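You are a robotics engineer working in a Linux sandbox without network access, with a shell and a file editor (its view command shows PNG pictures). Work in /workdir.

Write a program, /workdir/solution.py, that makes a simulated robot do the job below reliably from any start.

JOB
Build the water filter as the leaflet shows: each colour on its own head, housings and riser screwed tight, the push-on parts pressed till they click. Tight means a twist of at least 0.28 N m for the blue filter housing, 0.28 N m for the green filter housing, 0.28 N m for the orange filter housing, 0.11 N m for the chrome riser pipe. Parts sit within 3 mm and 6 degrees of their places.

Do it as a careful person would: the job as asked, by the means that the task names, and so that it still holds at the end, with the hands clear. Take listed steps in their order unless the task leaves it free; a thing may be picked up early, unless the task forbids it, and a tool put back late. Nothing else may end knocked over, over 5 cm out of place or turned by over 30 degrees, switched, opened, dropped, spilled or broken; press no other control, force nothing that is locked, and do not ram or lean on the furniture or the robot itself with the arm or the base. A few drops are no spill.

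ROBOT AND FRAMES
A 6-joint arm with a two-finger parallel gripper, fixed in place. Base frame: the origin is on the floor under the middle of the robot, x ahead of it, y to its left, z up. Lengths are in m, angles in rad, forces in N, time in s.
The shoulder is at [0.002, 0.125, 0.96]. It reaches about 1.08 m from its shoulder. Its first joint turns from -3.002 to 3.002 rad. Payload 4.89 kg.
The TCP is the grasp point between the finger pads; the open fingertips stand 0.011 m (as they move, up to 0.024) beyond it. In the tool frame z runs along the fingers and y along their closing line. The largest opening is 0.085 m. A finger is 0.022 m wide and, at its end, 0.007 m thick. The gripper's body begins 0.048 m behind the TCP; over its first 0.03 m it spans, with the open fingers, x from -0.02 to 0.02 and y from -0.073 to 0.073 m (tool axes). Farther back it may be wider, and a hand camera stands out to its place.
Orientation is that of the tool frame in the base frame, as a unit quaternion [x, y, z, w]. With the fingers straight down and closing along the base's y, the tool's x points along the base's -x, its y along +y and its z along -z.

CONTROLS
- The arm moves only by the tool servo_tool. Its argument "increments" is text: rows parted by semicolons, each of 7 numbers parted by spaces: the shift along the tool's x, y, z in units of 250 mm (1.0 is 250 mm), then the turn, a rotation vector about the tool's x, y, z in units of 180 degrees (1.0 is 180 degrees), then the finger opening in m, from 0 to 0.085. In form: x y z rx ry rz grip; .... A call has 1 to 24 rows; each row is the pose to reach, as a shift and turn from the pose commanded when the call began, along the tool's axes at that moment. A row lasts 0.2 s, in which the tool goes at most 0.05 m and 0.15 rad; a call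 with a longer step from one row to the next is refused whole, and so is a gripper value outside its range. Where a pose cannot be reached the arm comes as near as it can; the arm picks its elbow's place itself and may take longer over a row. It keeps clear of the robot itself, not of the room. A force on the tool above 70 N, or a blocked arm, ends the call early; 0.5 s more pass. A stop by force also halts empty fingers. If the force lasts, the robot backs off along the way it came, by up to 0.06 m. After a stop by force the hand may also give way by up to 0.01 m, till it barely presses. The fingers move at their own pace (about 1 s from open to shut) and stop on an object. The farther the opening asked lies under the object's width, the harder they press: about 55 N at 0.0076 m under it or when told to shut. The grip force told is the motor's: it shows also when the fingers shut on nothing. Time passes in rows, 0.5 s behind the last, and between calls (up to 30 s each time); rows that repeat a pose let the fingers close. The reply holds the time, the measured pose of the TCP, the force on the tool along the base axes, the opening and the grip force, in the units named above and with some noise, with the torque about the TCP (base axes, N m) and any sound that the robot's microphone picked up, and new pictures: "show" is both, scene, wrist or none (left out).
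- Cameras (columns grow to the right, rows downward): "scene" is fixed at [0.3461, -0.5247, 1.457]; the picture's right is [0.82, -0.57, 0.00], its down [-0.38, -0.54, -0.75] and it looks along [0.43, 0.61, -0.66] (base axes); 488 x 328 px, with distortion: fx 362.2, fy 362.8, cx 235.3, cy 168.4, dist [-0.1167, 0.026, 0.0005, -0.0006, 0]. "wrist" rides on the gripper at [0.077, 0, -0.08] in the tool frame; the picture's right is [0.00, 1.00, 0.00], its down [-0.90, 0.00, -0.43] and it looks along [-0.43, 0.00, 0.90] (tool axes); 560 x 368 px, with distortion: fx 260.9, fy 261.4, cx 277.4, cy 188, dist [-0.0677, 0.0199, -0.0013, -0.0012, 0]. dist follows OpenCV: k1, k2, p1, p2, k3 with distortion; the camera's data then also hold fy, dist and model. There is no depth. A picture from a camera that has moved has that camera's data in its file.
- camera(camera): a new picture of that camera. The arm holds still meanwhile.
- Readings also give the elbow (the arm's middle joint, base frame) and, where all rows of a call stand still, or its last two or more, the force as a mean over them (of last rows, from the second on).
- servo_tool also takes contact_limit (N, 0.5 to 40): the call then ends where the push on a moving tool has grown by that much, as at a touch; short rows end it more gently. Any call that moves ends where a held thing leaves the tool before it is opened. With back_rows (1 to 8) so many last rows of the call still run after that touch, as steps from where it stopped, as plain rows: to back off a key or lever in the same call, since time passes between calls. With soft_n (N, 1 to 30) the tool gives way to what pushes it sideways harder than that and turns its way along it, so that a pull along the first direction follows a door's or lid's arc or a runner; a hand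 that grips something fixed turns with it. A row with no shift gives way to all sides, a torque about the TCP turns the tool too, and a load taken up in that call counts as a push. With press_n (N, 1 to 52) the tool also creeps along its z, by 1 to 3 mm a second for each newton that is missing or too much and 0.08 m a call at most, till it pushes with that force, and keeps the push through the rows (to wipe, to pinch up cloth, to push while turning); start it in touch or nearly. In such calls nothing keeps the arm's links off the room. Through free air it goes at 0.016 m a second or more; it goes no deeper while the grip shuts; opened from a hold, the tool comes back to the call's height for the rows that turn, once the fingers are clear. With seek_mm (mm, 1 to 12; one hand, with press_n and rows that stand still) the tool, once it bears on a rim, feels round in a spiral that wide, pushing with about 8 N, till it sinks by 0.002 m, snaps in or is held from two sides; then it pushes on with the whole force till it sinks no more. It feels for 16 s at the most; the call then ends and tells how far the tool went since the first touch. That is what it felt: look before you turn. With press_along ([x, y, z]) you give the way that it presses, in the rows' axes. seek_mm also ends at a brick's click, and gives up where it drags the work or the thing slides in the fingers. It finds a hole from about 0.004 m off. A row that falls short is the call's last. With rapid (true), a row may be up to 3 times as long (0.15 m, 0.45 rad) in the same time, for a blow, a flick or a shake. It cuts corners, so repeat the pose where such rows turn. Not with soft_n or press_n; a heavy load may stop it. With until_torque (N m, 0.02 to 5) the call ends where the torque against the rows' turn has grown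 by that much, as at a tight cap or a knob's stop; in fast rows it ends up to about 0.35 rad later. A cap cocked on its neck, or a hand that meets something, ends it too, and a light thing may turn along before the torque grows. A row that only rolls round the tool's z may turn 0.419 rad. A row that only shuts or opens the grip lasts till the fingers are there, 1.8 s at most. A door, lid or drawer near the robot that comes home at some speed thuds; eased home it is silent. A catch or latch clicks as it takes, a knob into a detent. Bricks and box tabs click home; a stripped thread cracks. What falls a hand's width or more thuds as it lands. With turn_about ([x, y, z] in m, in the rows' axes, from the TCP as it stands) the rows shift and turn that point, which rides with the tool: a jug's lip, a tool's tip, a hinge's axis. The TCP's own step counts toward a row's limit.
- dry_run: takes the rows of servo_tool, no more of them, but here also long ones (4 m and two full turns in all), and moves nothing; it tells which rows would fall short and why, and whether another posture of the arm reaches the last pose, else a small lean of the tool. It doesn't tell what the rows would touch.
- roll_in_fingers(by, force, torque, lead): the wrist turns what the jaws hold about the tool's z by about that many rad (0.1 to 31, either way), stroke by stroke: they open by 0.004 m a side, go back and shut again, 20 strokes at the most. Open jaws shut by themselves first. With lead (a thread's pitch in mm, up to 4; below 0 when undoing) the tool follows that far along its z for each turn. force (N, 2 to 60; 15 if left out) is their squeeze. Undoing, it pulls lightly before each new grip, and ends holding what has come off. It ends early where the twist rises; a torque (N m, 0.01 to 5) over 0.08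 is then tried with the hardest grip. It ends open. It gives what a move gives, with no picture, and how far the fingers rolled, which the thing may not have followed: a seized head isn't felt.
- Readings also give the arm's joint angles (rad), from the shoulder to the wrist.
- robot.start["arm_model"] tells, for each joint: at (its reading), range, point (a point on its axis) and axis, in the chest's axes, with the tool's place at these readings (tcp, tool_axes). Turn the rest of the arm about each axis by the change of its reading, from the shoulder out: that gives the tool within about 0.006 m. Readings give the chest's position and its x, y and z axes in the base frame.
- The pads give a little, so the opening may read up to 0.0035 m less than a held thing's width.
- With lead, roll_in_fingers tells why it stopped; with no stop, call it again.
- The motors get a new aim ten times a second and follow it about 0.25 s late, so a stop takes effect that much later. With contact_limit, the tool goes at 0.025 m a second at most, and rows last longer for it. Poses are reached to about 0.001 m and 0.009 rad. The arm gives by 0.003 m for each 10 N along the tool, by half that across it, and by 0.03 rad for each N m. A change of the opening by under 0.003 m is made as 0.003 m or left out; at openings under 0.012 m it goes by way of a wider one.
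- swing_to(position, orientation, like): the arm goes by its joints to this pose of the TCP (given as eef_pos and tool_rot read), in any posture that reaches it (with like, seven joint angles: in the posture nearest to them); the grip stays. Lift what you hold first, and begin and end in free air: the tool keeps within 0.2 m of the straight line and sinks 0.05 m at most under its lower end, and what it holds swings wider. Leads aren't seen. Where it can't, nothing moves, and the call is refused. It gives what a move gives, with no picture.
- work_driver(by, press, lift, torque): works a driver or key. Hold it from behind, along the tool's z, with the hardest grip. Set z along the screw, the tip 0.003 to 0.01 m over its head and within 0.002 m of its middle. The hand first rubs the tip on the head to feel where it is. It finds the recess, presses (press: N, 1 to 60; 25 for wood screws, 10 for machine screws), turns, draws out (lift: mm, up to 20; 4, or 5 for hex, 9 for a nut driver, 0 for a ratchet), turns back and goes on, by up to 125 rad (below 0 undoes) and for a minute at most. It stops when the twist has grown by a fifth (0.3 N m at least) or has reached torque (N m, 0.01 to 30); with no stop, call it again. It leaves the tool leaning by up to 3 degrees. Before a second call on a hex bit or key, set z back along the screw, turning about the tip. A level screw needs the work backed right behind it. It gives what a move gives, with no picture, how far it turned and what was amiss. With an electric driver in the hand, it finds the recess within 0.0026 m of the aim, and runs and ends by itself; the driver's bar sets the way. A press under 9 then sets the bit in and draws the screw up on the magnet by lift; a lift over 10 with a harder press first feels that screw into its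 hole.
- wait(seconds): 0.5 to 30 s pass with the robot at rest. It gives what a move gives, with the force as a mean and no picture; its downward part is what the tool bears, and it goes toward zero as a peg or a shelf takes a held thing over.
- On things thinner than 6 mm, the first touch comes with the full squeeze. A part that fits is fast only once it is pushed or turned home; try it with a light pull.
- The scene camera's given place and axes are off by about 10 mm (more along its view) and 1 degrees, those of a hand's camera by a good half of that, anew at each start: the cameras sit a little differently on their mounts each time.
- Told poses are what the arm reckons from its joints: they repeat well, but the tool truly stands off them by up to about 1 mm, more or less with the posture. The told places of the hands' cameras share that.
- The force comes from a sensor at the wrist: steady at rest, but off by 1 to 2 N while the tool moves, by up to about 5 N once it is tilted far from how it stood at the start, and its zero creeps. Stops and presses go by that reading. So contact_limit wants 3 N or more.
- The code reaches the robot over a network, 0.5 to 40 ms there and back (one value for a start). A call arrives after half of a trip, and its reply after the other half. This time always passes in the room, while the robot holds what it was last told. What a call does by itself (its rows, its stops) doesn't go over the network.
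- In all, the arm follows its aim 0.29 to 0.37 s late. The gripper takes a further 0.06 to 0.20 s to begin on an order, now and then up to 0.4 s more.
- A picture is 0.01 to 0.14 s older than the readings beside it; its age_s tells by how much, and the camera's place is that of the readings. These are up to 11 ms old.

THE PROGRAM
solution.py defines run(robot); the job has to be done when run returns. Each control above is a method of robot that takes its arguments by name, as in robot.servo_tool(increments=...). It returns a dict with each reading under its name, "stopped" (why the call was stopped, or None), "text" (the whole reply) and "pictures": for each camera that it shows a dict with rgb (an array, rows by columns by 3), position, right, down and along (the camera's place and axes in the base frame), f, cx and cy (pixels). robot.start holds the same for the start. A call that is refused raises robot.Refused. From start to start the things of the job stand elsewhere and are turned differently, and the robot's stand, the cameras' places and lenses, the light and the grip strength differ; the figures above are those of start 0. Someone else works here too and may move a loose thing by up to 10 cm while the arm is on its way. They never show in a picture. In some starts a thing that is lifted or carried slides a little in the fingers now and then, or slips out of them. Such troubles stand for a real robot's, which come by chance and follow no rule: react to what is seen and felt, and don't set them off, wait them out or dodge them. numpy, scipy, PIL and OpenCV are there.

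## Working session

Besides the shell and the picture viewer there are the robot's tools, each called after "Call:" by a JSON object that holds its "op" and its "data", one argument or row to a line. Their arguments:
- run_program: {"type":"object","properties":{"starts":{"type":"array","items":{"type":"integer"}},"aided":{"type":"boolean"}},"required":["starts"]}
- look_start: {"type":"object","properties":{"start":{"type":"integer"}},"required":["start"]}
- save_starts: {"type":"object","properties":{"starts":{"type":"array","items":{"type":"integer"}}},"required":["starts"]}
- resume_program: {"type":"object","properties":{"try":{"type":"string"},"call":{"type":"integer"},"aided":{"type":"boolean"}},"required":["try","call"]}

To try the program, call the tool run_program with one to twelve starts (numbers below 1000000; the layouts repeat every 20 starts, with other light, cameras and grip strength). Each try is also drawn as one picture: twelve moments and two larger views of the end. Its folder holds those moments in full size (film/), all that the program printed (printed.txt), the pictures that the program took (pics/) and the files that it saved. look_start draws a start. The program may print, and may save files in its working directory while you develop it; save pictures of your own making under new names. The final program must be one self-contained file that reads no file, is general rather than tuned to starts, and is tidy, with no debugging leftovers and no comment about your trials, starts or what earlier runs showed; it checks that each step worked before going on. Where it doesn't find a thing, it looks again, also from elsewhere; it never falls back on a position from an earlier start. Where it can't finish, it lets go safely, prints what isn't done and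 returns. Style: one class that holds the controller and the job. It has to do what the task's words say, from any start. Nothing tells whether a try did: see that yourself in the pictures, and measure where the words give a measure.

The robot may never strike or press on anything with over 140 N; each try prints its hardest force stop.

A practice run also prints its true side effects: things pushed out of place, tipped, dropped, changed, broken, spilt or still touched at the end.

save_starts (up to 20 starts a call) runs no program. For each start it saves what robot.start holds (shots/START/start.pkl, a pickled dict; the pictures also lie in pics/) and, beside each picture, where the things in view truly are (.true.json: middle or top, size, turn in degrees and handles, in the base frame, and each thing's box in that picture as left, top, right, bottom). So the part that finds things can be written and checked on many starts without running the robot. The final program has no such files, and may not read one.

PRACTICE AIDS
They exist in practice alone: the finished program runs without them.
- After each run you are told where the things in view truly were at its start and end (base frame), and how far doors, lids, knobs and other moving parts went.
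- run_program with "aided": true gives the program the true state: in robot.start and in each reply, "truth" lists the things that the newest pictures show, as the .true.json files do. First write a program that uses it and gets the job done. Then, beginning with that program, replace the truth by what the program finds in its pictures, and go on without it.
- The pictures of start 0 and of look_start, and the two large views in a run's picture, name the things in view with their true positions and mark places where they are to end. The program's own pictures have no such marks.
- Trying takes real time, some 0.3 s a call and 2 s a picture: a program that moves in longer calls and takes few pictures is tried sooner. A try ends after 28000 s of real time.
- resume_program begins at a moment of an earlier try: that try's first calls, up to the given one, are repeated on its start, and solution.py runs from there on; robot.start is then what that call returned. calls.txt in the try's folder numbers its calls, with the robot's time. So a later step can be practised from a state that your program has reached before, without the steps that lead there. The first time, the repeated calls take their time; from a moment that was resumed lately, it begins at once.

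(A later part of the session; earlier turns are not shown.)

Call:
{"op": "run_program", "data": {
  "starts": [2,5,8,9,10,13,14,15,16,17,18,19],
  "aided": true
}}

```text
start 2: the program ran to its end; ended at 936 s after 483 calls; force stops 0; side effects: none; picture: runs/028_start2/film.png
truly, at the start (base frame, m): water filter base middle [0.73, 0.25, 0.759], turned -90.0 degrees; black sealing ring middle [0.613, 0.021, 0.75], turned -90.0 degrees; black sealing ring middle [0.612, -0.055, 0.75], turned -90.0 degrees; black sealing ring middle [0.612, -0.131, 0.75], turned -90.0 degrees; sediment cartridge middle [0.606, 0.404, 0.747], turned 154.0 degrees; blue filter housing middle [0.746, 0.576, 0.793], turned -100.0 degrees; red vent cap middle [0.83, 0.098, 0.737], turned 100.0 degrees; carbon cartridge middle [0.657, 0.669, 0.775], turned -100.0 degrees; green filter housing middle [0.732, 0.498, 0.793], turned -100.0 degrees; red vent cap middle [0.747, -0.123, 0.744], turned 176.0 degrees; mineral cartridge middle [0.644, 0.594, 0.775], turned -100.0 degrees; orange filter housing middle [0.76, 0.654, 0.793], turned -100.0 degrees; red vent cap middle [0.747, -0.157, 0.744], turned 0.0 degrees; chrome riser pipe middle [0.773, 0.015, 0.801], turned -90.0 degrees; chrome swivel spout middle [0.797, -0.064, 0.749], turned 71.0 degrees; grey inlet elbow middle [0.799, -0.141, 0.745], turned -43.0 degrees
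truly, at the end (base frame, m): water filter base middle [0.731, 0.251, 0.759], turned -90.0 degrees; black sealing ring middle [0.613, 0.021, 0.75], turned -90.0 degrees; black sealing ring middle [0.612, -0.055, 0.75], turned -90.0 degrees; black sealing ring middle [0.612, -0.131, 0.75], turned -90.0 degrees; sediment cartridge middle [0.606, 0.404, 0.747], turned 154.0 degrees; blue filter housing middle [0.746, 0.576, 0.793], turned -100.0 degrees; red vent cap middle [0.83, 0.098, 0.737], turned 100.0 degrees; carbon cartridge middle [0.657, 0.669, 0.775], turned -100.0 degrees; green filter housing middle [0.732, 0.498, 0.793], turned -100.0 degrees; red vent cap middle [0.747, -0.123, 0.744], turned 176.0 degrees; mineral cartridge middle [0.644, 0.594, 0.775], turned -100.0 degrees; orange filter housing middle [0.76, 0.654, 0.793], turned -100.0 degrees; red vent cap middle [0.747, -0.157, 0.744], turned 0.0 degrees; chrome riser pipe middle [0.773, 0.015, 0.801], turned -90.0 degrees; chrome swivel spout middle [0.797, -0.064, 0.749], turned 69.0 degrees; grey inlet elbow middle [0.69, 0.384, 0.778], turned -91.0 degrees
grey elbow: it does not go onto its seat; trying again
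grey elbow: the fingers did not close on it as they should; trying again
grey elbow: the fingers did not close on it as they should; trying again
grey elbow: the fingers did not close on it as they should; trying again
grey elbow: the fingers did not close on it as they should; trying again
grey elbow: the fingers did not close on it as they should; trying again
grey elbow: the fingers did not close on it as they should; trying again
grey elbow: the fingers did not close on it as they should; trying again
grey elbow: there is no way to grip it; trying again
grey elbow: there is no way to grip it; trying again
stopping: the grey elbow could not be fitted
not done: grey elbow, black ring, black ring, black ring, blue cartridge, green cartridge, orange cartridge, chrome riser, blue housing, green housing, orange housing, red cap, red cap, red cap, chrome spout

start 5: the program ran to its end; ended at 876 s after 339 calls; force stops 0; side effects: none; picture: runs/028_start5/film.png
truly, at the start (base frame, m): water filter base middle [0.855, 0.049, 0.759], turned -88.0 degrees; black sealing ring middle [0.729, -0.193, 0.75], turned -88.0 degrees; black sealing ring middle [0.732, -0.268, 0.75], turned -88.0 degrees; black sealing ring middle [0.735, -0.344, 0.75], turned -88.0 degrees; sediment cartridge middle [0.729, 0.156, 0.747], turned -134.0 degrees; blue filter housing middle [0.863, 0.378, 0.793], turned -86.0 degrees; red vent cap middle [0.839, -0.159, 0.744], turned 119.0 degrees; carbon cartridge middle [0.754, 0.447, 0.775], turned -86.0 degrees; green filter housing middle [0.865, 0.305, 0.764], turned -20.0 degrees; red vent cap middle [0.81, -0.373, 0.744], turned -136.0 degrees; mineral cartridge middle [0.759, 0.371, 0.775], turned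 -86.0 degrees; orange filter housing middle [0.858, 0.457, 0.793], turned -86.0 degrees; red vent cap middle [0.798, -0.306, 0.744], turned -102.0 degrees; chrome riser pipe middle [0.889, -0.192, 0.801], turned -88.0 degrees; chrome swivel spout middle [0.868, -0.263, 0.772], turned -88.0 degrees; grey inlet elbow middle [0.86, -0.327, 0.745], turned 84.0 degrees
truly, at the end (base frame, m): water filter base middle [0.855, 0.049, 0.759], turned -88.0 degrees; black sealing ring middle [0.729, -0.193, 0.75], turned -88.0 degrees; black sealing ring middle [0.732, -0.268, 0.75], turned -88.0 degrees; black sealing ring middle [0.735, -0.344, 0.75], turned -88.0 degrees; sediment cartridge middle [0.729, 0.156, 0.747], turned -134.0 degrees; blue filter housing middle [0.863, 0.378, 0.793], turned -86.0 degrees; red vent cap middle [0.839, -0.159, 0.744], turned 119.0 degrees; carbon cartridge middle [0.754, 0.447, 0.775], turned -86.0 degrees; green filter housing middle [0.865, 0.305, 0.764], turned -20.0 degrees; red vent cap middle [0.81, -0.373, 0.744], turned -136.0 degrees; mineral cartridge middle [0.759, 0.371, 0.775], turned -86.0 degrees; orange filter housing middle [0.858, 0.457, 0.793], turned -86.0 degrees; red vent cap middle [0.798, -0.306, 0.744], turned -102.0 degrees; chrome riser pipe middle [0.889, -0.192, 0.801], turned -88.0 degrees; chrome swivel spout middle [0.868, -0.263, 0.772], turned -88.0 degrees; grey inlet elbow middle [0.809, 0.18, 0.778], turned -88.0 degrees
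grey elbow: there is no way to grip it; trying again
grey elbow: there is no way to grip it; trying again
grey elbow: there is no way to grip it; trying again
grey elbow: there is no way to grip it; trying again
grey elbow: there is no way to grip it; trying again
grey elbow: there is no way to grip it; trying again
grey elbow: there is no way to grip it; trying again
grey elbow: there is no way to grip it; trying again
grey elbow: there is no way to grip it; trying again
grey elbow: there is no way to grip it; trying again
stopping: the grey elbow could not be fitted
not done: grey elbow, black ring, black ring, black ring, blue cartridge, green cartridge, orange cartridge, chrome riser, blue housing, green housing, orange housing, red cap, red cap, red cap, chrome spout

start 8: the program ran to its end; ended at 769 s after 355 calls; force stops 0; side effects: none; picture: runs/028_start8/film.png
truly, at the start (base frame, m): water filter base middle [0.698, 0.05, 0.759], turned -92.0 degrees; black sealing ring middle [0.58, -0.184, 0.75], turned -90.0 degrees; black sealing ring middle [0.58, -0.26, 0.75], turned -90.0 degrees; black sealing ring middle [0.58, -0.336, 0.75], turned -90.0 degrees; sediment cartridge middle [0.722, 0.277, 0.754], turned 162.0 degrees; blue filter housing middle [0.712, 0.36, 0.793], turned -90.0 degrees; red vent cap middle [0.693, -0.153, 0.744], turned 15.0 degrees; carbon cartridge middle [0.608, 0.436, 0.775], turned -90.0 degrees; green filter housing middle [0.552, 0.167, 0.757], turned -163.0 degrees; red vent cap middle [0.652, -0.232, 0.744], turned -90.0 degrees; mineral cartridge middle [0.608, 0.36, 0.775], turned -90.0 degrees; orange filter housing middle [0.712, 0.439, 0.793], turned -90.0 degrees; red vent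 cap middle [0.689, -0.247, 0.744], turned -81.0 degrees; chrome riser pipe middle [0.74, -0.19, 0.801], turned -90.0 degrees; chrome swivel spout middle [0.712, -0.362, 0.749], turned -3.0 degrees; grey inlet elbow middle [0.761, -0.362, 0.745], turned -180.0 degrees
truly, at the end (base frame, m): water filter base middle [0.698, 0.05, 0.759], turned -92.0 degrees; black sealing ring middle [0.58, -0.184, 0.75], turned -90.0 degrees; black sealing ring middle [0.58, -0.26, 0.75], turned -90.0 degrees; black sealing ring middle [0.58, -0.336, 0.75], turned -90.0 degrees; sediment cartridge middle [0.722, 0.277, 0.754], turned 162.0 degrees; blue filter housing middle [0.712, 0.36, 0.793], turned -90.0 degrees; red vent cap middle [0.693, -0.153, 0.744], turned 15.0 degrees; carbon cartridge middle [0.608, 0.436, 0.775], turned -90.0 degrees; green filter housing middle [0.552, 0.167, 0.757], turned -163.0 degrees; red vent cap middle [0.652, -0.232, 0.744], turned -90.0 degrees; mineral cartridge middle [0.608, 0.36, 0.775], turned -90.0 degrees; orange filter housing middle [0.712, 0.439, 0.793], turned -90.0 degrees; red vent cap middle [0.689, -0.247, 0.744], turned -81.0 degrees; chrome riser pipe middle [0.74, -0.19, 0.801], turned -90.0 degrees; chrome swivel spout middle [0.712, -0.362, 0.749], turned -18.0 degrees; grey inlet elbow middle [0.661, 0.184, 0.778], turned -90.0 degrees
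grey elbow: the fingers did not close on it as they should; trying again
grey elbow: there is no way to grip it; trying again
grey elbow: there is no way to grip it; trying again
grey elbow: there is no way to grip it; trying again
grey elbow: there is no way to grip it; trying again
grey elbow: there is no way to grip it; trying again
grey elbow: there is no way to grip it; trying again
grey elbow: there is no way to grip it; trying again
grey elbow: there is no way to grip it; trying again
grey elbow: there is no way to grip it; trying again
stopping: the grey elbow could not be fitted
not done: grey elbow, black ring, black ring, black ring, blue cartridge, green cartridge, orange cartridge, chrome riser, blue housing, green housing, orange housing, red cap, red cap, red cap, chrome spout

start 9: the program ran to its end; ended at 2695 s after 1475 calls; force stops 0; side effects: none; picture: runs/028_start9/film.png
truly, at the start (base frame, m): water filter base middle [0.829, 0.259, 0.759], turned -89.0 degrees; black sealing ring middle [0.68, 0.016, 0.75], turned -90.0 degrees; black sealing ring middle [0.68, -0.06, 0.75], turned -90.0 degrees; black sealing ring middle [0.68, -0.136, 0.75], turned -90.0 degrees; sediment cartridge middle [0.673, 0.379, 0.747], turned -81.0 degrees; blue filter housing middle [0.765, 0.588, 0.793], turned -84.0 degrees; red vent cap middle [0.759, 0.048, 0.744], turned -115.0 degrees; carbon cartridge middle [0.654, 0.653, 0.775], turned -84.0 degrees; green filter housing middle [0.694, 0.517, 0.764], turned 106.0 degrees; red vent cap middle [0.844, -0.167, 0.744], turned -113.0 degrees; mineral cartridge middle [0.661, 0.578, 0.775], turned -84.0 degrees; orange filter housing middle [0.757, 0.666, 0.793], turned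 -84.0 degrees; red vent cap middle [0.764, -0.019, 0.744], turned -77.0 degrees; chrome riser pipe middle [0.84, 0.01, 0.801], turned -90.0 degrees; chrome swivel spout middle [0.861, -0.062, 0.745], turned -53.0 degrees; grey inlet elbow middle [0.82, -0.112, 0.745], turned -54.0 degrees
truly, at the end (base frame, m): water filter base middle [0.828, 0.259, 0.759], turned -90.0 degrees; black sealing ring middle [0.845, 0.185, 0.764], turned 0.0 degrees; black sealing ring middle [0.843, 0.351, 0.764], turned -174.0 degrees; black sealing ring middle [0.844, 0.268, 0.764], turned 1.0 degrees; sediment cartridge middle [0.843, 0.351, 0.816], turned 41.0 degrees; blue filter housing middle [0.843, 0.351, 0.822], turned -91.0 degrees; red vent cap middle [0.844, 0.185, 0.879], turned 156.0 degrees; carbon cartridge middle [0.844, 0.268, 0.816], turned -84.0 degrees; green filter housing middle [0.844, 0.268, 0.822], turned -33.0 degrees; red vent cap middle [0.843, 0.351, 0.879], turned 156.0 degrees; mineral cartridge middle [0.844, 0.185, 0.816], turned -84.0 degrees; orange filter housing middle [0.844, 0.185, 0.822], turned -92.0 degrees; red vent cap middle [0.844, 0.268, 0.879], turned -70.0 degrees; chrome riser pipe middle [0.825, 0.127, 0.827], turned -81.0 degrees; chrome swivel spout middle [0.801, 0.127, 0.916], turned -89.0 degrees; grey inlet elbow middle [0.785, 0.392, 0.777], turned -89.0 degrees
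blue cartridge: it is no longer where it was; trying again
the filter is built

start 10: the program ran to its end; ended at 2462 s after 1445 calls; force stops 0; side effects: none; picture: runs/028_start10/film.png
truly, at the start (base frame, m): water filter base middle [0.765, 0.094, 0.759], turned -78.0 degrees; black sealing ring middle [0.63, -0.134, 0.75], turned -90.0 degrees; black sealing ring middle [0.63, -0.21, 0.75], turned -90.0 degrees; black sealing ring middle [0.63, -0.286, 0.75], turned -90.0 degrees; sediment cartridge middle [0.623, 0.347, 0.754], turned 107.0 degrees; blue filter housing middle [0.74, 0.452, 0.793], turned -75.0 degrees; red vent cap middle [0.629, -0.017, 0.737], turned -94.0 degrees; carbon cartridge middle [0.62, 0.498, 0.775], turned -75.0 degrees; green filter housing middle [0.761, 0.375, 0.793], turned -75.0 degrees; red vent cap middle [0.682, -0.217, 0.744], turned 172.0 degrees; mineral cartridge middle [0.64, 0.424, 0.775], turned -75.0 degrees; orange filter housing middle [0.719, 0.528, 0.793], turned -75.0 degrees; red vent cap middle [0.715, -0.246, 0.744], turned 6.0 degrees; chrome riser pipe middle [0.79, -0.14, 0.801], turned -90.0 degrees; chrome swivel spout middle [0.821, -0.197, 0.749], turned 28.0 degrees; grey inlet elbow middle [0.782, -0.285, 0.751], turned -90.0 degrees
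truly, at the end (base frame, m): water filter base middle [0.76, 0.094, 0.759], turned -78.0 degrees; black sealing ring middle [0.791, 0.025, 0.764], turned 11.0 degrees; black sealing ring middle [0.773, 0.106, 0.764], turned 11.0 degrees; black sealing ring middle [0.756, 0.187, 0.764], turned 14.0 degrees; sediment cartridge middle [0.756, 0.187, 0.816], turned -99.0 degrees; blue filter housing middle [0.756, 0.187, 0.822], turned -72.0 degrees; red vent cap middle [0.791, 0.025, 0.879], turned -87.0 degrees; carbon cartridge middle [0.773, 0.106, 0.816], turned -63.0 degrees; green filter housing middle [0.773, 0.106, 0.822], turned -72.0 degrees; red vent cap middle [0.756, 0.187, 0.879], turned 172.0 degrees; mineral cartridge middle [0.791, 0.025, 0.816], turned -62.0 degrees; orange filter housing middle [0.791, 0.025, 0.822], turned -78.0 degrees; red vent cap middle [0.773, 0.106, 0.879], turned 32.0 degrees; chrome riser pipe middle [0.783, -0.036, 0.827], turned -73.0 degrees; chrome swivel spout middle [0.76, -0.037, 0.916], turned -86.0 degrees; grey inlet elbow middle [0.691, 0.216, 0.777], turned -81.0 degrees
chrome spout: the filter base is not where it was; trying again
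chrome spout: the filter base is not where it was; trying again
the filter is built

start 13: the program ran to its end; ended at 557 s after 285 calls; force stops 0; side effects: none; picture: runs/028_start13/film.png
truly, at the start (base frame, m): water filter base middle [0.714, 0.135, 0.759], turned -94.0 degrees; black sealing ring middle [0.568, -0.083, 0.75], turned -91.0 degrees; black sealing ring middle [0.568, -0.159, 0.75], turned -91.0 degrees; black sealing ring middle [0.567, -0.235, 0.75], turned -91.0 degrees; sediment cartridge middle [0.573, 0.41, 0.775], turned -97.0 degrees; blue filter housing middle [0.685, 0.473, 0.793], turned -97.0 degrees; red vent cap middle [0.571, 0.015, 0.737], turned -29.0 degrees; carbon cartridge middle [0.591, 0.561, 0.775], turned -97.0 degrees; green filter housing middle [0.675, 0.394, 0.793], turned -97.0 degrees; red vent cap middle [0.638, -0.113, 0.744], turned -91.0 degrees; mineral cartridge middle [0.582, 0.485, 0.775], turned -97.0 degrees; orange filter housing middle [0.695, 0.551, 0.793], turned -97.0 degrees; red vent cap middle [0.639, -0.184, 0.744], turned -91.0 degrees; chrome riser pipe middle [0.728, -0.091, 0.801], turned -91.0 degrees; chrome swivel spout middle [0.704, -0.161, 0.772], turned -91.0 degrees; grey inlet elbow middle [0.71, -0.218, 0.745], turned -26.0 degrees
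truly, at the end (base frame, m): water filter base middle [0.714, 0.135, 0.759], turned -94.0 degrees; black sealing ring middle [0.568, -0.083, 0.75], turned -91.0 degrees; black sealing ring middle [0.568, -0.159, 0.75], turned -91.0 degrees; black sealing ring middle [0.567, -0.235, 0.75], turned -91.0 degrees; sediment cartridge middle [0.573, 0.41, 0.775], turned -97.0 degrees; blue filter housing middle [0.685, 0.473, 0.793], turned -97.0 degrees; red vent cap middle [0.571, 0.015, 0.737], turned -29.0 degrees; carbon cartridge middle [0.591, 0.561, 0.775], turned -97.0 degrees; green filter housing middle [0.675, 0.394, 0.793], turned -97.0 degrees; red vent cap middle [0.638, -0.113, 0.744], turned -91.0 degrees; mineral cartridge middle [0.582, 0.485, 0.775], turned -97.0 degrees; orange filter housing middle [0.695, 0.551, 0.793], turned -97.0 degrees; red vent cap middle [0.639, -0.184, 0.744], turned -91.0 degrees; chrome riser pipe middle [0.728, -0.091, 0.801], turned -91.0 degrees; chrome swivel spout middle [0.704, -0.161, 0.772], turned -91.0 degrees; grey inlet elbow middle [0.682, 0.271, 0.778], turned -101.0 degrees
grey elbow: the fingers did not close on it as they should; trying again
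grey elbow: there is no way to grip it; trying again
grey elbow: there is no way to grip it; trying again
grey elbow: there is no way to grip it; trying again
grey elbow: there is no way to grip it; trying again
grey elbow: there is no way to grip it; trying again
grey elbow: there is no way to grip it; trying again
grey elbow: there is no way to grip it; trying again
grey elbow: there is no way to grip it; trying again
grey elbow: there is no way to grip it; trying again
stopping: the grey elbow could not be fitted
not done: grey elbow, black ring, black ring, black ring, blue cartridge, green cartridge, orange cartridge, chrome riser, blue housing, green housing, orange housing, red cap, red cap, red cap, chrome spout

start 14: the program ran to its end; ended at 825 s after 343 calls; force stops 0; side effects: none; picture: runs/028_start14/film.png
truly, at the start (base frame, m): water filter base middle [0.693, 0.19, 0.759], turned -90.0 degrees; black sealing ring middle [0.585, -0.038, 0.75], turned -89.0 degrees; black sealing ring middle [0.586, -0.114, 0.75], turned -89.0 degrees; black sealing ring middle [0.587, -0.19, 0.75], turned -89.0 degrees; sediment cartridge middle [0.571, 0.325, 0.747], turned 119.0 degrees; blue filter housing middle [0.702, 0.515, 0.793], turned -90.0 degrees; red vent cap middle [0.566, 0.041, 0.737], turned -51.0 degrees; carbon cartridge middle [0.599, 0.592, 0.775], turned -90.0 degrees; green filter housing middle [0.702, 0.436, 0.793], turned -90.0 degrees; red vent cap middle [0.657, -0.085, 0.744], turned -89.0 degrees; mineral cartridge middle [0.598, 0.516, 0.775], turned -90.0 degrees; orange filter housing middle [0.703, 0.594, 0.793], turned -90.0 degrees; red vent cap middle [0.658, -0.137, 0.744], turned -89.0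 degrees; chrome riser pipe middle [0.745, -0.042, 0.801], turned -89.0 degrees; chrome swivel spout middle [0.722, -0.112, 0.772], turned -89.0 degrees; grey inlet elbow middle [0.754, -0.167, 0.745], turned 144.0 degrees
truly, at the end (base frame, m): water filter base middle [0.693, 0.19, 0.759], turned -90.0 degrees; black sealing ring middle [0.585, -0.038, 0.75], turned -89.0 degrees; black sealing ring middle [0.586, -0.114, 0.75], turned -89.0 degrees; black sealing ring middle [0.587, -0.19, 0.75], turned -89.0 degrees; sediment cartridge middle [0.571, 0.325, 0.747], turned 119.0 degrees; blue filter housing middle [0.702, 0.515, 0.793], turned -90.0 degrees; red vent cap middle [0.566, 0.041, 0.737], turned -51.0 degrees; carbon cartridge middle [0.599, 0.592, 0.775], turned -90.0 degrees; green filter housing middle [0.702, 0.436, 0.793], turned -90.0 degrees; red vent cap middle [0.657, -0.085, 0.744], turned -89.0 degrees; mineral cartridge middle [0.598, 0.516, 0.775], turned -90.0 degrees; orange filter housing middle [0.703, 0.594, 0.793], turned -90.0 degrees; red vent cap middle [0.658, -0.137, 0.744], turned -89.0 degrees; chrome riser pipe middle [0.745, -0.042, 0.801], turned -89.0 degrees; chrome swivel spout middle [0.722, -0.112, 0.772], turned -89.0 degrees; grey inlet elbow middle [0.651, 0.322, 0.778], turned -88.0 degrees
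grey elbow: there is no way to grip it; trying again
grey elbow: there is no way to grip it; trying again
grey elbow: there is no way to grip it; trying again
grey elbow: there is no way to grip it; trying again
grey elbow: there is no way to grip it; trying again
grey elbow: there is no way to grip it; trying again
grey elbow: there is no way to grip it; trying again
grey elbow: there is no way to grip it; trying again
grey elbow: there is no way to grip it; trying again
grey elbow: there is no way to grip it; trying again
stopping: the grey elbow could not be fitted
not done: grey elbow, black ring, black ring, black ring, blue cartridge, green cartridge, orange cartridge, chrome riser, blue housing, green housing, orange housing, red cap, red cap, red cap, chrome spout

start 15: the program ran to its end; ended at 881 s after 319 calls; force stops 0; side effects: none; picture: runs/028_start15/film.png
truly, at the start (base frame, m): water filter base middle [0.812, 0.041, 0.759], turned -88.0 degrees; black sealing ring middle [0.663, -0.193, 0.75], turned -88.0 degrees; black sealing ring middle [0.665, -0.269, 0.75], turned -88.0 degrees; black sealing ring middle [0.668, -0.345, 0.75], turned -88.0 degrees; sediment cartridge middle [0.705, 0.291, 0.754], turned -26.0 degrees; blue filter housing middle [0.798, 0.373, 0.793], turned -93.0 degrees; red vent cap middle [0.674, -0.069, 0.737], turned 139.0 degrees; carbon cartridge middle [0.698, 0.454, 0.775], turned -93.0 degrees; green filter housing middle [0.66, 0.155, 0.757], turned -124.0 degrees; red vent cap middle [0.842, -0.303, 0.744], turned -40.0 degrees; mineral cartridge middle [0.694, 0.378, 0.775], turned -93.0 degrees; orange filter housing middle [0.802, 0.452, 0.793], turned -93.0 degrees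; red vent cap middle [0.732, -0.253, 0.744], turned 49.0 degrees; chrome riser pipe middle [0.823, -0.195, 0.801], turned -88.0 degrees; chrome swivel spout middle [0.794, -0.252, 0.745], turned -99.0 degrees; grey inlet elbow middle [0.82, -0.34, 0.751], turned -88.0 degrees
truly, at the end (base frame, m): water filter base middle [0.811, 0.041, 0.759], turned -88.0 degrees; black sealing ring middle [0.663, -0.193, 0.75], turned -88.0 degrees; black sealing ring middle [0.665, -0.269, 0.75], turned -88.0 degrees; black sealing ring middle [0.668, -0.345, 0.75], turned -88.0 degrees; sediment cartridge middle [0.705, 0.291, 0.754], turned -26.0 degrees; blue filter housing middle [0.798, 0.373, 0.793], turned -93.0 degrees; red vent cap middle [0.674, -0.069, 0.737], turned 139.0 degrees; carbon cartridge middle [0.698, 0.454, 0.775], turned -93.0 degrees; green filter housing middle [0.66, 0.155, 0.757], turned -124.0 degrees; red vent cap middle [0.841, -0.302, 0.744], turned -40.0 degrees; mineral cartridge middle [0.694, 0.378, 0.775], turned -93.0 degrees; orange filter housing middle [0.802, 0.452, 0.793], turned -93.0 degrees; red vent cap middle [0.732, -0.253, 0.744], turned 49.0 degrees; chrome riser pipe middle [0.823, -0.194, 0.801], turned -88.0 degrees; chrome swivel spout middle [0.793, -0.251, 0.746], turned -99.0 degrees; grey inlet elbow middle [0.765, 0.172, 0.778], turned -88.0 degrees
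grey elbow: there is no way to grip it; trying again
grey elbow: there is no way to grip it; trying again
grey elbow: there is no way to grip it; trying again
grey elbow: there is no way to grip it; trying again
grey elbow: there is no way to grip it; trying again
grey elbow: there is no way to grip it; trying again
grey elbow: there is no way to grip it; trying again
grey elbow: there is no way to grip it; trying again
grey elbow: there is no way to grip it; trying again
grey elbow: there is no way to grip it; trying again
grey elbow: there is no way to grip it; trying again
stopping: the grey elbow could not be fitted
not done: grey elbow, black ring, black ring, black ring, blue cartridge, green cartridge, orange cartridge, chrome riser, blue housing, green housing, orange housing, red cap, red cap, red cap, chrome spout

start 16: the program ran to its end; ended at 2324 s after 1395 calls; force stops 0; side effects: none; picture: runs/028_start16/film.png
truly, at the start (base frame, m): water filter base middle [0.768, 0.101, 0.759], turned -101.0 degrees; black sealing ring middle [0.63, -0.134, 0.75], turned -90.0 degrees; black sealing ring middle [0.63, -0.21, 0.75], turned -90.0 degrees; black sealing ring middle [0.63, -0.286, 0.75], turned -90.0 degrees; sediment cartridge middle [0.606, 0.213, 0.747], turned 142.0 degrees; blue filter housing middle [0.74, 0.424, 0.793], turned -88.0 degrees; red vent cap middle [0.642, -0.012, 0.737], turned -160.0 degrees; carbon cartridge middle [0.633, 0.495, 0.775], turned -88.0 degrees; green filter housing middle [0.744, 0.345, 0.793], turned -88.0 degrees; red vent cap middle [0.729, -0.164, 0.744], turned 14.0 degrees; mineral cartridge middle [0.636, 0.419, 0.775], turned -88.0 degrees; orange filter housing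 middle [0.737, 0.503, 0.793], turned -88.0 degrees; red vent cap middle [0.703, -0.249, 0.744], turned -27.0 degrees; chrome riser pipe middle [0.79, -0.14, 0.801], turned -90.0 degrees; chrome swivel spout middle [0.791, -0.223, 0.745], turned 156.0 degrees; grey inlet elbow middle [0.776, -0.3, 0.745], turned 113.0 degrees
truly, at the end (base frame, m): water filter base middle [0.766, 0.101, 0.759], turned -101.0 degrees; black sealing ring middle [0.768, 0.025, 0.764], turned -13.0 degrees; black sealing ring middle [0.784, 0.107, 0.764], turned -16.0 degrees; sediment cartridge middle [0.8, 0.188, 0.816], turned 156.0 degrees; blue filter housing middle [0.8, 0.188, 0.822], turned -105.0 degrees; red vent cap middle [0.768, 0.025, 0.879], turned -171.0 degrees; carbon cartridge middle [0.784, 0.107, 0.816], turned -99.0 degrees; green filter housing middle [0.784, 0.107, 0.822], turned -106.0 degrees; red vent cap middle [0.784, 0.107, 0.879], turned 5.0 degrees; mineral cartridge middle [0.768, 0.025, 0.816], turned -98.0 degrees; orange filter housing middle [0.768, 0.025, 0.822], turned -108.0 degrees; red vent cap middle [0.8, 0.188, 0.879], turned -37.0 degrees; chrome riser pipe middle [0.737, -0.028, 0.827], turned -95.0 degrees; chrome swivel spout middle [0.713, -0.023, 0.916], turned -101.0 degrees; grey inlet elbow middle [0.752, 0.24, 0.777], turned -101.0 degrees; black flow knob middle [0.72, 0.077, 0.773], turned -71.0 degrees
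the filter is built

start 17: the program ran to its end; ended at 685 s after 336 calls; force stops 0; side effects: none; picture: runs/028_start17/film.png
truly, at the start (base frame, m): water filter base middle [0.766, 0.163, 0.759], turned -91.0 degrees; black sealing ring middle [0.63, -0.084, 0.75], turned -90.0 degrees; black sealing ring middle [0.63, -0.16, 0.75], turned -90.0 degrees; black sealing ring middle [0.63, -0.236, 0.75], turned -90.0 degrees; sediment cartridge middle [0.656, 0.394, 0.754], turned 3.0 degrees; blue filter housing middle [0.752, 0.46, 0.793], turned -91.0 degrees; red vent cap middle [0.7, -0.027, 0.737], turned -72.0 degrees; carbon cartridge middle [0.649, 0.537, 0.775], turned -91.0 degrees; green filter housing middle [0.751, 0.381, 0.793], turned -91.0 degrees; red vent cap middle [0.714, -0.116, 0.744], turned -163.0 degrees; mineral cartridge middle [0.648, 0.461, 0.775], turned -91.0 degrees; orange filter housing middle [0.753, 0.539, 0.793], turned -91.0 degrees; red vent cap middle [0.81, -0.235, 0.744], turned 81.0 degrees; chrome riser pipe middle [0.79, -0.09, 0.801], turned -90.0 degrees; chrome swivel spout middle [0.766, -0.16, 0.772], turned -90.0 degrees; grey inlet elbow middle [0.769, -0.214, 0.745], turned -150.0 degrees
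truly, at the end (base frame, m): water filter base middle [0.766, 0.163, 0.759], turned -91.0 degrees; black sealing ring middle [0.63, -0.084, 0.75], turned -90.0 degrees; black sealing ring middle [0.63, -0.16, 0.75], turned -90.0 degrees; black sealing ring middle [0.63, -0.236, 0.75], turned -90.0 degrees; sediment cartridge middle [0.656, 0.394, 0.754], turned 3.0 degrees; blue filter housing middle [0.752, 0.46, 0.793], turned -91.0 degrees; red vent cap middle [0.7, -0.027, 0.737], turned -72.0 degrees; carbon cartridge middle [0.649, 0.537, 0.775], turned -91.0 degrees; green filter housing middle [0.751, 0.381, 0.793], turned -91.0 degrees; red vent cap middle [0.714, -0.116, 0.744], turned -163.0 degrees; mineral cartridge middle [0.648, 0.461, 0.775], turned -91.0 degrees; orange filter housing middle [0.753, 0.539, 0.793], turned -91.0 degrees; red vent cap middle [0.81, -0.235, 0.744], turned 81.0 degrees; chrome riser pipe middle [0.79, -0.09, 0.801], turned -90.0 degrees; chrome swivel spout middle [0.766, -0.16, 0.772], turned -90.0 degrees; grey inlet elbow middle [0.728, 0.297, 0.778], turned -89.0 degrees
grey elbow: there is no way to grip it; trying again
grey elbow: there is no way to grip it; trying again
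grey elbow: there is no way to grip it; trying again
grey elbow: there is no way to grip it; trying again
grey elbow: there is no way to grip it; trying again
grey elbow: there is no way to grip it; trying again
grey elbow: there is no way to grip it; trying again
grey elbow: there is no way to grip it; trying again
grey elbow: the fingers did not close on it as they should; trying again
grey elbow: there is no way to grip it; trying again
stopping: the grey elbow could not be fitted
not done: grey elbow, black ring, black ring, black ring, blue cartridge, green cartridge, orange cartridge, chrome riser, blue housing, green housing, orange housing, red cap, red cap, red cap, chrome spout

start 18: the program ran to its end; ended at 732 s after 349 calls; force stops 0; side effects: none; picture: runs/028_start18/film.png
truly, at the start (base frame, m): water filter base middle [0.745, 0.097, 0.759], turned -102.0 degrees; black sealing ring middle [0.679, -0.129, 0.75], turned -90.0 degrees; black sealing ring middle [0.679, -0.205, 0.75], turned -90.0 degrees; black sealing ring middle [0.679, -0.281, 0.75], turned -90.0 degrees; sediment cartridge middle [0.678, 0.311, 0.775], turned 0.0 degrees; blue filter housing middle [0.812, 0.41, 0.793], turned -90.0 degrees; red vent cap middle [0.8, -0.114, 0.744], turned -122.0 degrees; carbon cartridge middle [0.708, 0.486, 0.775], turned -90.0 degrees; green filter housing middle [0.832, 0.322, 0.793], turned 115.0 degrees; red vent cap middle [0.751, -0.178, 0.744], turned -90.0 degrees; mineral cartridge middle [0.708, 0.41, 0.775], turned -90.0 degrees; orange filter housing middle [0.812, 0.489, 0.793], turned -90.0 degrees; red vent cap middle [0.811, -0.258, 0.744], turned -86.0 degrees; chrome riser pipe middle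 [0.839, -0.136, 0.801], turned -90.0 degrees; chrome swivel spout middle [0.815, -0.206, 0.772], turned -90.0 degrees; grey inlet elbow middle [0.851, -0.257, 0.745], turned 6.0 degrees
truly, at the end (base frame, m): water filter base middle [0.745, 0.097, 0.759], turned -102.0 degrees; black sealing ring middle [0.679, -0.129, 0.75], turned -90.0 degrees; black sealing ring middle [0.679, -0.205, 0.75], turned -90.0 degrees; black sealing ring middle [0.679, -0.281, 0.75], turned -90.0 degrees; sediment cartridge middle [0.678, 0.311, 0.775], turned 0.0 degrees; blue filter housing middle [0.812, 0.41, 0.793], turned -90.0 degrees; red vent cap middle [0.8, -0.114, 0.744], turned -122.0 degrees; carbon cartridge middle [0.708, 0.486, 0.775], turned -90.0 degrees; green filter housing middle [0.832, 0.322, 0.793], turned 115.0 degrees; red vent cap middle [0.751, -0.178, 0.744], turned -90.0 degrees; mineral cartridge middle [0.708, 0.41, 0.775], turned -90.0 degrees; orange filter housing middle [0.812, 0.489, 0.793], turned -90.0 degrees; red vent cap middle [0.811, -0.258, 0.744], turned -86.0 degrees; chrome riser pipe middle [0.839, -0.136, 0.801], turned -90.0 degrees; chrome swivel spout middle [0.815, -0.206, 0.772], turned -90.0 degrees; grey inlet elbow middle [0.732, 0.236, 0.778], turned -108.0 degrees
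grey elbow: the fingers did not close on it as they should; trying again
grey elbow: there is no way to grip it; trying again
grey elbow: there is no way to grip it; trying again
grey elbow: there is no way to grip it; trying again
grey elbow: there is no way to grip it; trying again
grey elbow: there is no way to grip it; trying again
grey elbow: there is no way to grip it; trying again
grey elbow: there is no way to grip it; trying again
grey elbow: there is no way to grip it; trying again
grey elbow: there is no way to grip it; trying again
stopping: the grey elbow could not be fitted
not done: grey elbow, black ring, black ring, black ring, blue cartridge, green cartridge, orange cartridge, chrome riser, blue housing, green housing, orange housing, red cap, red cap, red cap, chrome spout

start 19: the program ran to its end; ended at 1098 s after 678 calls; force stops 0; side effects: none; picture: runs/028_start19/film.png
truly, at the start (base frame, m): water filter base middle [0.7, 0.052, 0.759], turned -82.0 degrees; black sealing ring middle [0.58, -0.184, 0.75], turned -90.0 degrees; black sealing ring middle [0.58, -0.26, 0.75], turned -90.0 degrees; black sealing ring middle [0.58, -0.336, 0.75], turned -90.0 degrees; sediment cartridge middle [0.555, 0.208, 0.747], turned -164.0 degrees; blue filter housing middle [0.711, 0.387, 0.793], turned -92.0 degrees; red vent cap middle [0.652, -0.18, 0.744], turned -90.0 degrees; carbon cartridge middle [0.609, 0.466, 0.775], turned -92.0 degrees; green filter housing middle [0.708, 0.308, 0.793], turned -92.0 degrees; red vent cap middle [0.658, -0.216, 0.744], turned 151.0 degrees; mineral cartridge middle [0.607, 0.39, 0.775], turned -92.0 degrees; orange filter housing middle [0.713, 0.466, 0.793], turned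 -92.0 degrees; red vent cap middle [0.682, -0.286, 0.744], turned -168.0 degrees; chrome riser pipe middle [0.74, -0.19, 0.801], turned -90.0 degrees; chrome swivel spout middle [0.755, -0.277, 0.749], turned -109.0 degrees; grey inlet elbow middle [0.761, -0.36, 0.745], turned 175.0 degrees
truly, at the end (base frame, m): water filter base middle [0.7, 0.052, 0.759], turned -82.0 degrees; black sealing ring middle [0.725, -0.019, 0.771], turned 8.0 degrees; black sealing ring middle [0.714, 0.063, 0.764], turned -171.0 degrees; black sealing ring middle [0.703, 0.145, 0.765], turned -164.0 degrees; sediment cartridge middle [0.555, 0.208, 0.747], turned -164.0 degrees; blue filter housing middle [0.711, 0.387, 0.793], turned -92.0 degrees; red vent cap middle [0.652, -0.18, 0.744], turned -90.0 degrees; carbon cartridge middle [0.609, 0.466, 0.775], turned -92.0 degrees; green filter housing middle [0.708, 0.308, 0.793], turned -92.0 degrees; red vent cap middle [0.658, -0.216, 0.744], turned 151.0 degrees; mineral cartridge middle [0.607, 0.39, 0.775], turned -92.0 degrees; orange filter housing middle [0.713, 0.466, 0.793], turned -92.0 degrees; red vent cap middle [0.682, -0.286, 0.744], turned -168.0 degrees; chrome riser pipe middle [0.74, -0.19, 0.801], turned -90.0 degrees; chrome swivel spout middle [0.755, -0.277, 0.749], turned 47.0 degrees; grey inlet elbow middle [0.641, 0.178, 0.777], turned -82.0 degrees
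black knob: the fingers did not close on it as they should; trying again
stopping: the black ring could not be fitted
not done: black ring, blue cartridge, green cartridge, orange cartridge, chrome riser, blue housing, green housing, orange housing, red cap, red cap, red cap, chrome spout
```

```bash
cd /workdir; cat dev/lg.sh; dev/lg.sh 028_start5 0 400 | cut -c1-200 | tail -70
```

```text
#!/bin/bash
# lg.sh run from to [grep -v pattern]
grep -E "^ *[0-9]+ +[0-9]+ " /workdir/runs/$1/out.txt | awk -v a=$2 -v b=$3 '$1>=a && $1<=b' | grep -v "${4:-push \|slide \|   base }" | sed 's/np.float64//g; s/array//g; s/  */ /g' | cut -d' ' -f1-2,3- | cut -c1-170
 144 416 in hand 0.47 [ 1.6 -0.2 -0.2 0.1 -12.9 0.6 11.9] at [ 806 -231 773] tilt 91 ERR [-0.4 0.1 -0. ] true tilt 92 yaw 87.0
 157 453 seen elbow [0.4 0.4 0. ] at [ 806 -233 745] tilt 91 ERR [-1.1 0. -0.3] true tilt 90 yaw -104.0
 157 453 offset [410.7 -16.1 90.7 20.3] False
 157 456 plan ((5.2), ([ 0.0345, 60. , 0.0225, 0. , 0.0026, 0.012 , 1.749 ]), False)
 159 464 last look [0.92 0.94 0.93 0.93]
 169 475 grip 0.0348 0.0345 [0.2 0.3 0.3]
 170 478 lifted [ 0.2 0. -0.5]
 178 495 in hand 0.35 [-0.9 -1.1 0.3 0. 14.4 -0.4 31.1]
 178 495 in hand 0.35 [-0.9 -1.1 0.3 0. 14.4 -0.4 31.1] at [807 180 793] tilt 1 ERR [-1.1 0.1 -0.2] true tilt 1 yaw -87.0
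 201 536 seen elbow [0.35 0.28 0.25 0.25 0.25] at [883 48 774] tilt 107 ERR [ 74. -131.5 -4.4] true tilt 0 yaw -88.0
 207 560 seen elbow [0.18 0.17 0.16 0.14 0. ] at [898 -47 768] tilt 90 ERR [ 88.9 -226.6 -10.3] true tilt 0 yaw -88.0
 213 582 seen elbow [0.19 0.16 0.13 0.12 0. ] at [893 89 770] tilt 87 ERR [ 84.5 -90.9 -7.7] true tilt 0 yaw -88.0
 240 623 tray fittings [0.53, 0.32]
 240 624 tray housings [0.42, 0.29]
 256 655 found housing blue 0.58 at [862 379 793] tilt 0 ERR [-0.8 0.6 0.2] true tilt 0 yaw -86.0
 256 660 found housing green 0.53 at [865 305 764] tilt 90 ERR [-0.4 -0.2 -0.3] true tilt 91 yaw -20.0
 256 664 found housing orange 0.50 at [857 457 793] tilt 0 ERR [-1.3 0.4 0.3] true tilt 0 yaw -86.0
 256 668 found cartridge blue 0.44 at [729 156 747] tilt 90 ERR [-0.5 -0.2 0.2] true tilt 90 yaw -134.0
 256 671 found cartridge green 0.61 at [753 447 775] tilt 0 ERR [-1.1 0.2 0.5] true tilt 0 yaw -86.0
 256 673 found cartridge orange 0.56 at [758 371 775] tilt 0 ERR [-0.8 0.3 0.4] true tilt 0 yaw -86.0
 256 674 found cap red 0.66 at [ 797 -306 744] tilt 0 ERR [-0.9 -0.1 -0.3] true tilt 0 yaw -102.0
 256 675 found cap red 0.66 at [ 809 -373 744] tilt 0 ERR [-0.9 0.2 -0.1] true tilt 0 yaw -136.0
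 256 675 found cap red 0.65 at [ 838 -159 743] tilt 0 ERR [-1.3 0. -0.6] true tilt 0 yaw 119.0
 256 678 found ring black 0.97 at [ 731 -269 750] tilt 1 ERR [-0.6 -0.8 -0.1] true tilt 0 yaw -88.0
 256 679 found ring black 0.97 at [ 735 -345 750] tilt 1 ERR [-0.1 -0.7 0.3] true tilt 0 yaw -88.0
 256 680 found ring black 0.95 at [ 728 -193 750] tilt 2 ERR [-0.9 0.2 -0.2] true tilt 0 yaw -88.0
 256 682 found riser chrome 0.31 at [ 888 -192 801] tilt 0 ERR [-0.9 0.3 0.1] true tilt 0 yaw -88.0
 256 687 found spout chrome 0.49 at [ 868 -263 771] tilt 1 ERR [ 0.1 -0.2 -0.7] true tilt 0 yaw -88.0
 256 693 found elbow grey 0.23 at [1001 534 745] tilt 94 ERR [192. 353.8 -32.8] true tilt 0 yaw -88.0
 262 723 seen elbow [0.27 0.18 0. ] at [1012 541 740] tilt 90 ERR [203.4 360.8 -38.2] true tilt 0 yaw -88.0
 262 723 offset [398.7 -18.6 89.7 53.7] False
 262 773 plan None
 262 773 TROUBLE there is no way to grip it 2, -0.06]
 270 810 seen elbow [0.25 0.25 0.24 0.24 0. ] at [1010 541 740] tilt 85 ERR [201. 360.6 -38.2] true tilt 0 yaw -88.0
 270 810 offset [399.1 -18.7 85.1 53.4] False
 270 871 plan None
 270 871 TROUBLE there is no way to grip it -0.03]
 278 926 seen elbow [0.25 0.25 0.25 0.24 0. ] at [1010 541 739] tilt 84 ERR [201.4 360.9 -38.7] true tilt 0 yaw -88.0
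 278 926 offset [399.9 -19.5 83.5 53.1] False
 278 957 plan None
 278 957 TROUBLE there is no way to grip it , -0.14]
 286 1003 seen elbow [0.25 0.25 0.25 0.23 0. ] at [1010 541 740] tilt 83 ERR [200.6 360.7 -38.3] true tilt 0 yaw -88.0
 286 1003 offset [399.5 -19.3 83. 53. ] False
 286 1072 plan None
 286 1072 TROUBLE there is no way to grip it 06, -0.05]
 294 1110 seen elbow [0.26 0.24 0. ] at [1009 542 740] tilt 79 ERR [200.2 362. -38. ] true tilt 0 yaw -88.0
 294 1110 offset [401.7 -20.6 78.7 52.7] False
 294 1151 plan None
 294 1151 TROUBLE there is no way to grip it 1, -0.06]
 302 1189 seen elbow [0.26 0.2 0. ] at [1012 546 739] tilt 109 ERR [203.2 365.7 -39.1] true tilt 0 yaw -88.0
 302 1189 offset [406.5 -15.9 109.2 114.5] False
 302 1233 plan None
 302 1233 TROUBLE there is no way to grip it .06, -0.09]
 310 1265 seen elbow [0.25 0.24 0.24 0.23 0. ] at [1012 541 741] tilt 88 ERR [202.7 360.9 -37. ] true tilt 0 yaw -88.0
 310 1265 offset [398.5 -18.3 87.9 55.1] False
 310 1320 plan None
 310 1320 TROUBLE there is no way to grip it , -0.05]
 318 1357 seen elbow [0.26 0.24 0. ] at [1010 541 740] tilt 84 ERR [200.6 360.7 -37.8] true tilt 0 yaw -88.0
 318 1357 offset [399.1 -18.6 84.3 53.2] False
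 318 1387 plan None
 318 1387 TROUBLE there is no way to grip it 1, -0.02]
 326 1425 seen elbow [0.26 0.25 0.25 0.25 0. ] at [1012 542 741] tilt 89 ERR [202.8 361.6 -37.4] true tilt 0 yaw -88.0
 326 1425 offset [399.2 -18.6 88.7 53.7] False
 326 1446 plan None
 326 1446 TROUBLE there is no way to grip it , -0.05]
 334 1480 seen elbow [0.25 0.25 0.24 0.24 0. ] at [1010 541 740] tilt 83 ERR [201.3 361.3 -38.5] true tilt 0 yaw -88.0
 334 1480 offset [400.2 -19.6 83.3 53.5] False
 334 1503 plan None
 334 1503 TROUBLE there is no way to grip it 1, -0.07]
 339 1529 end
```

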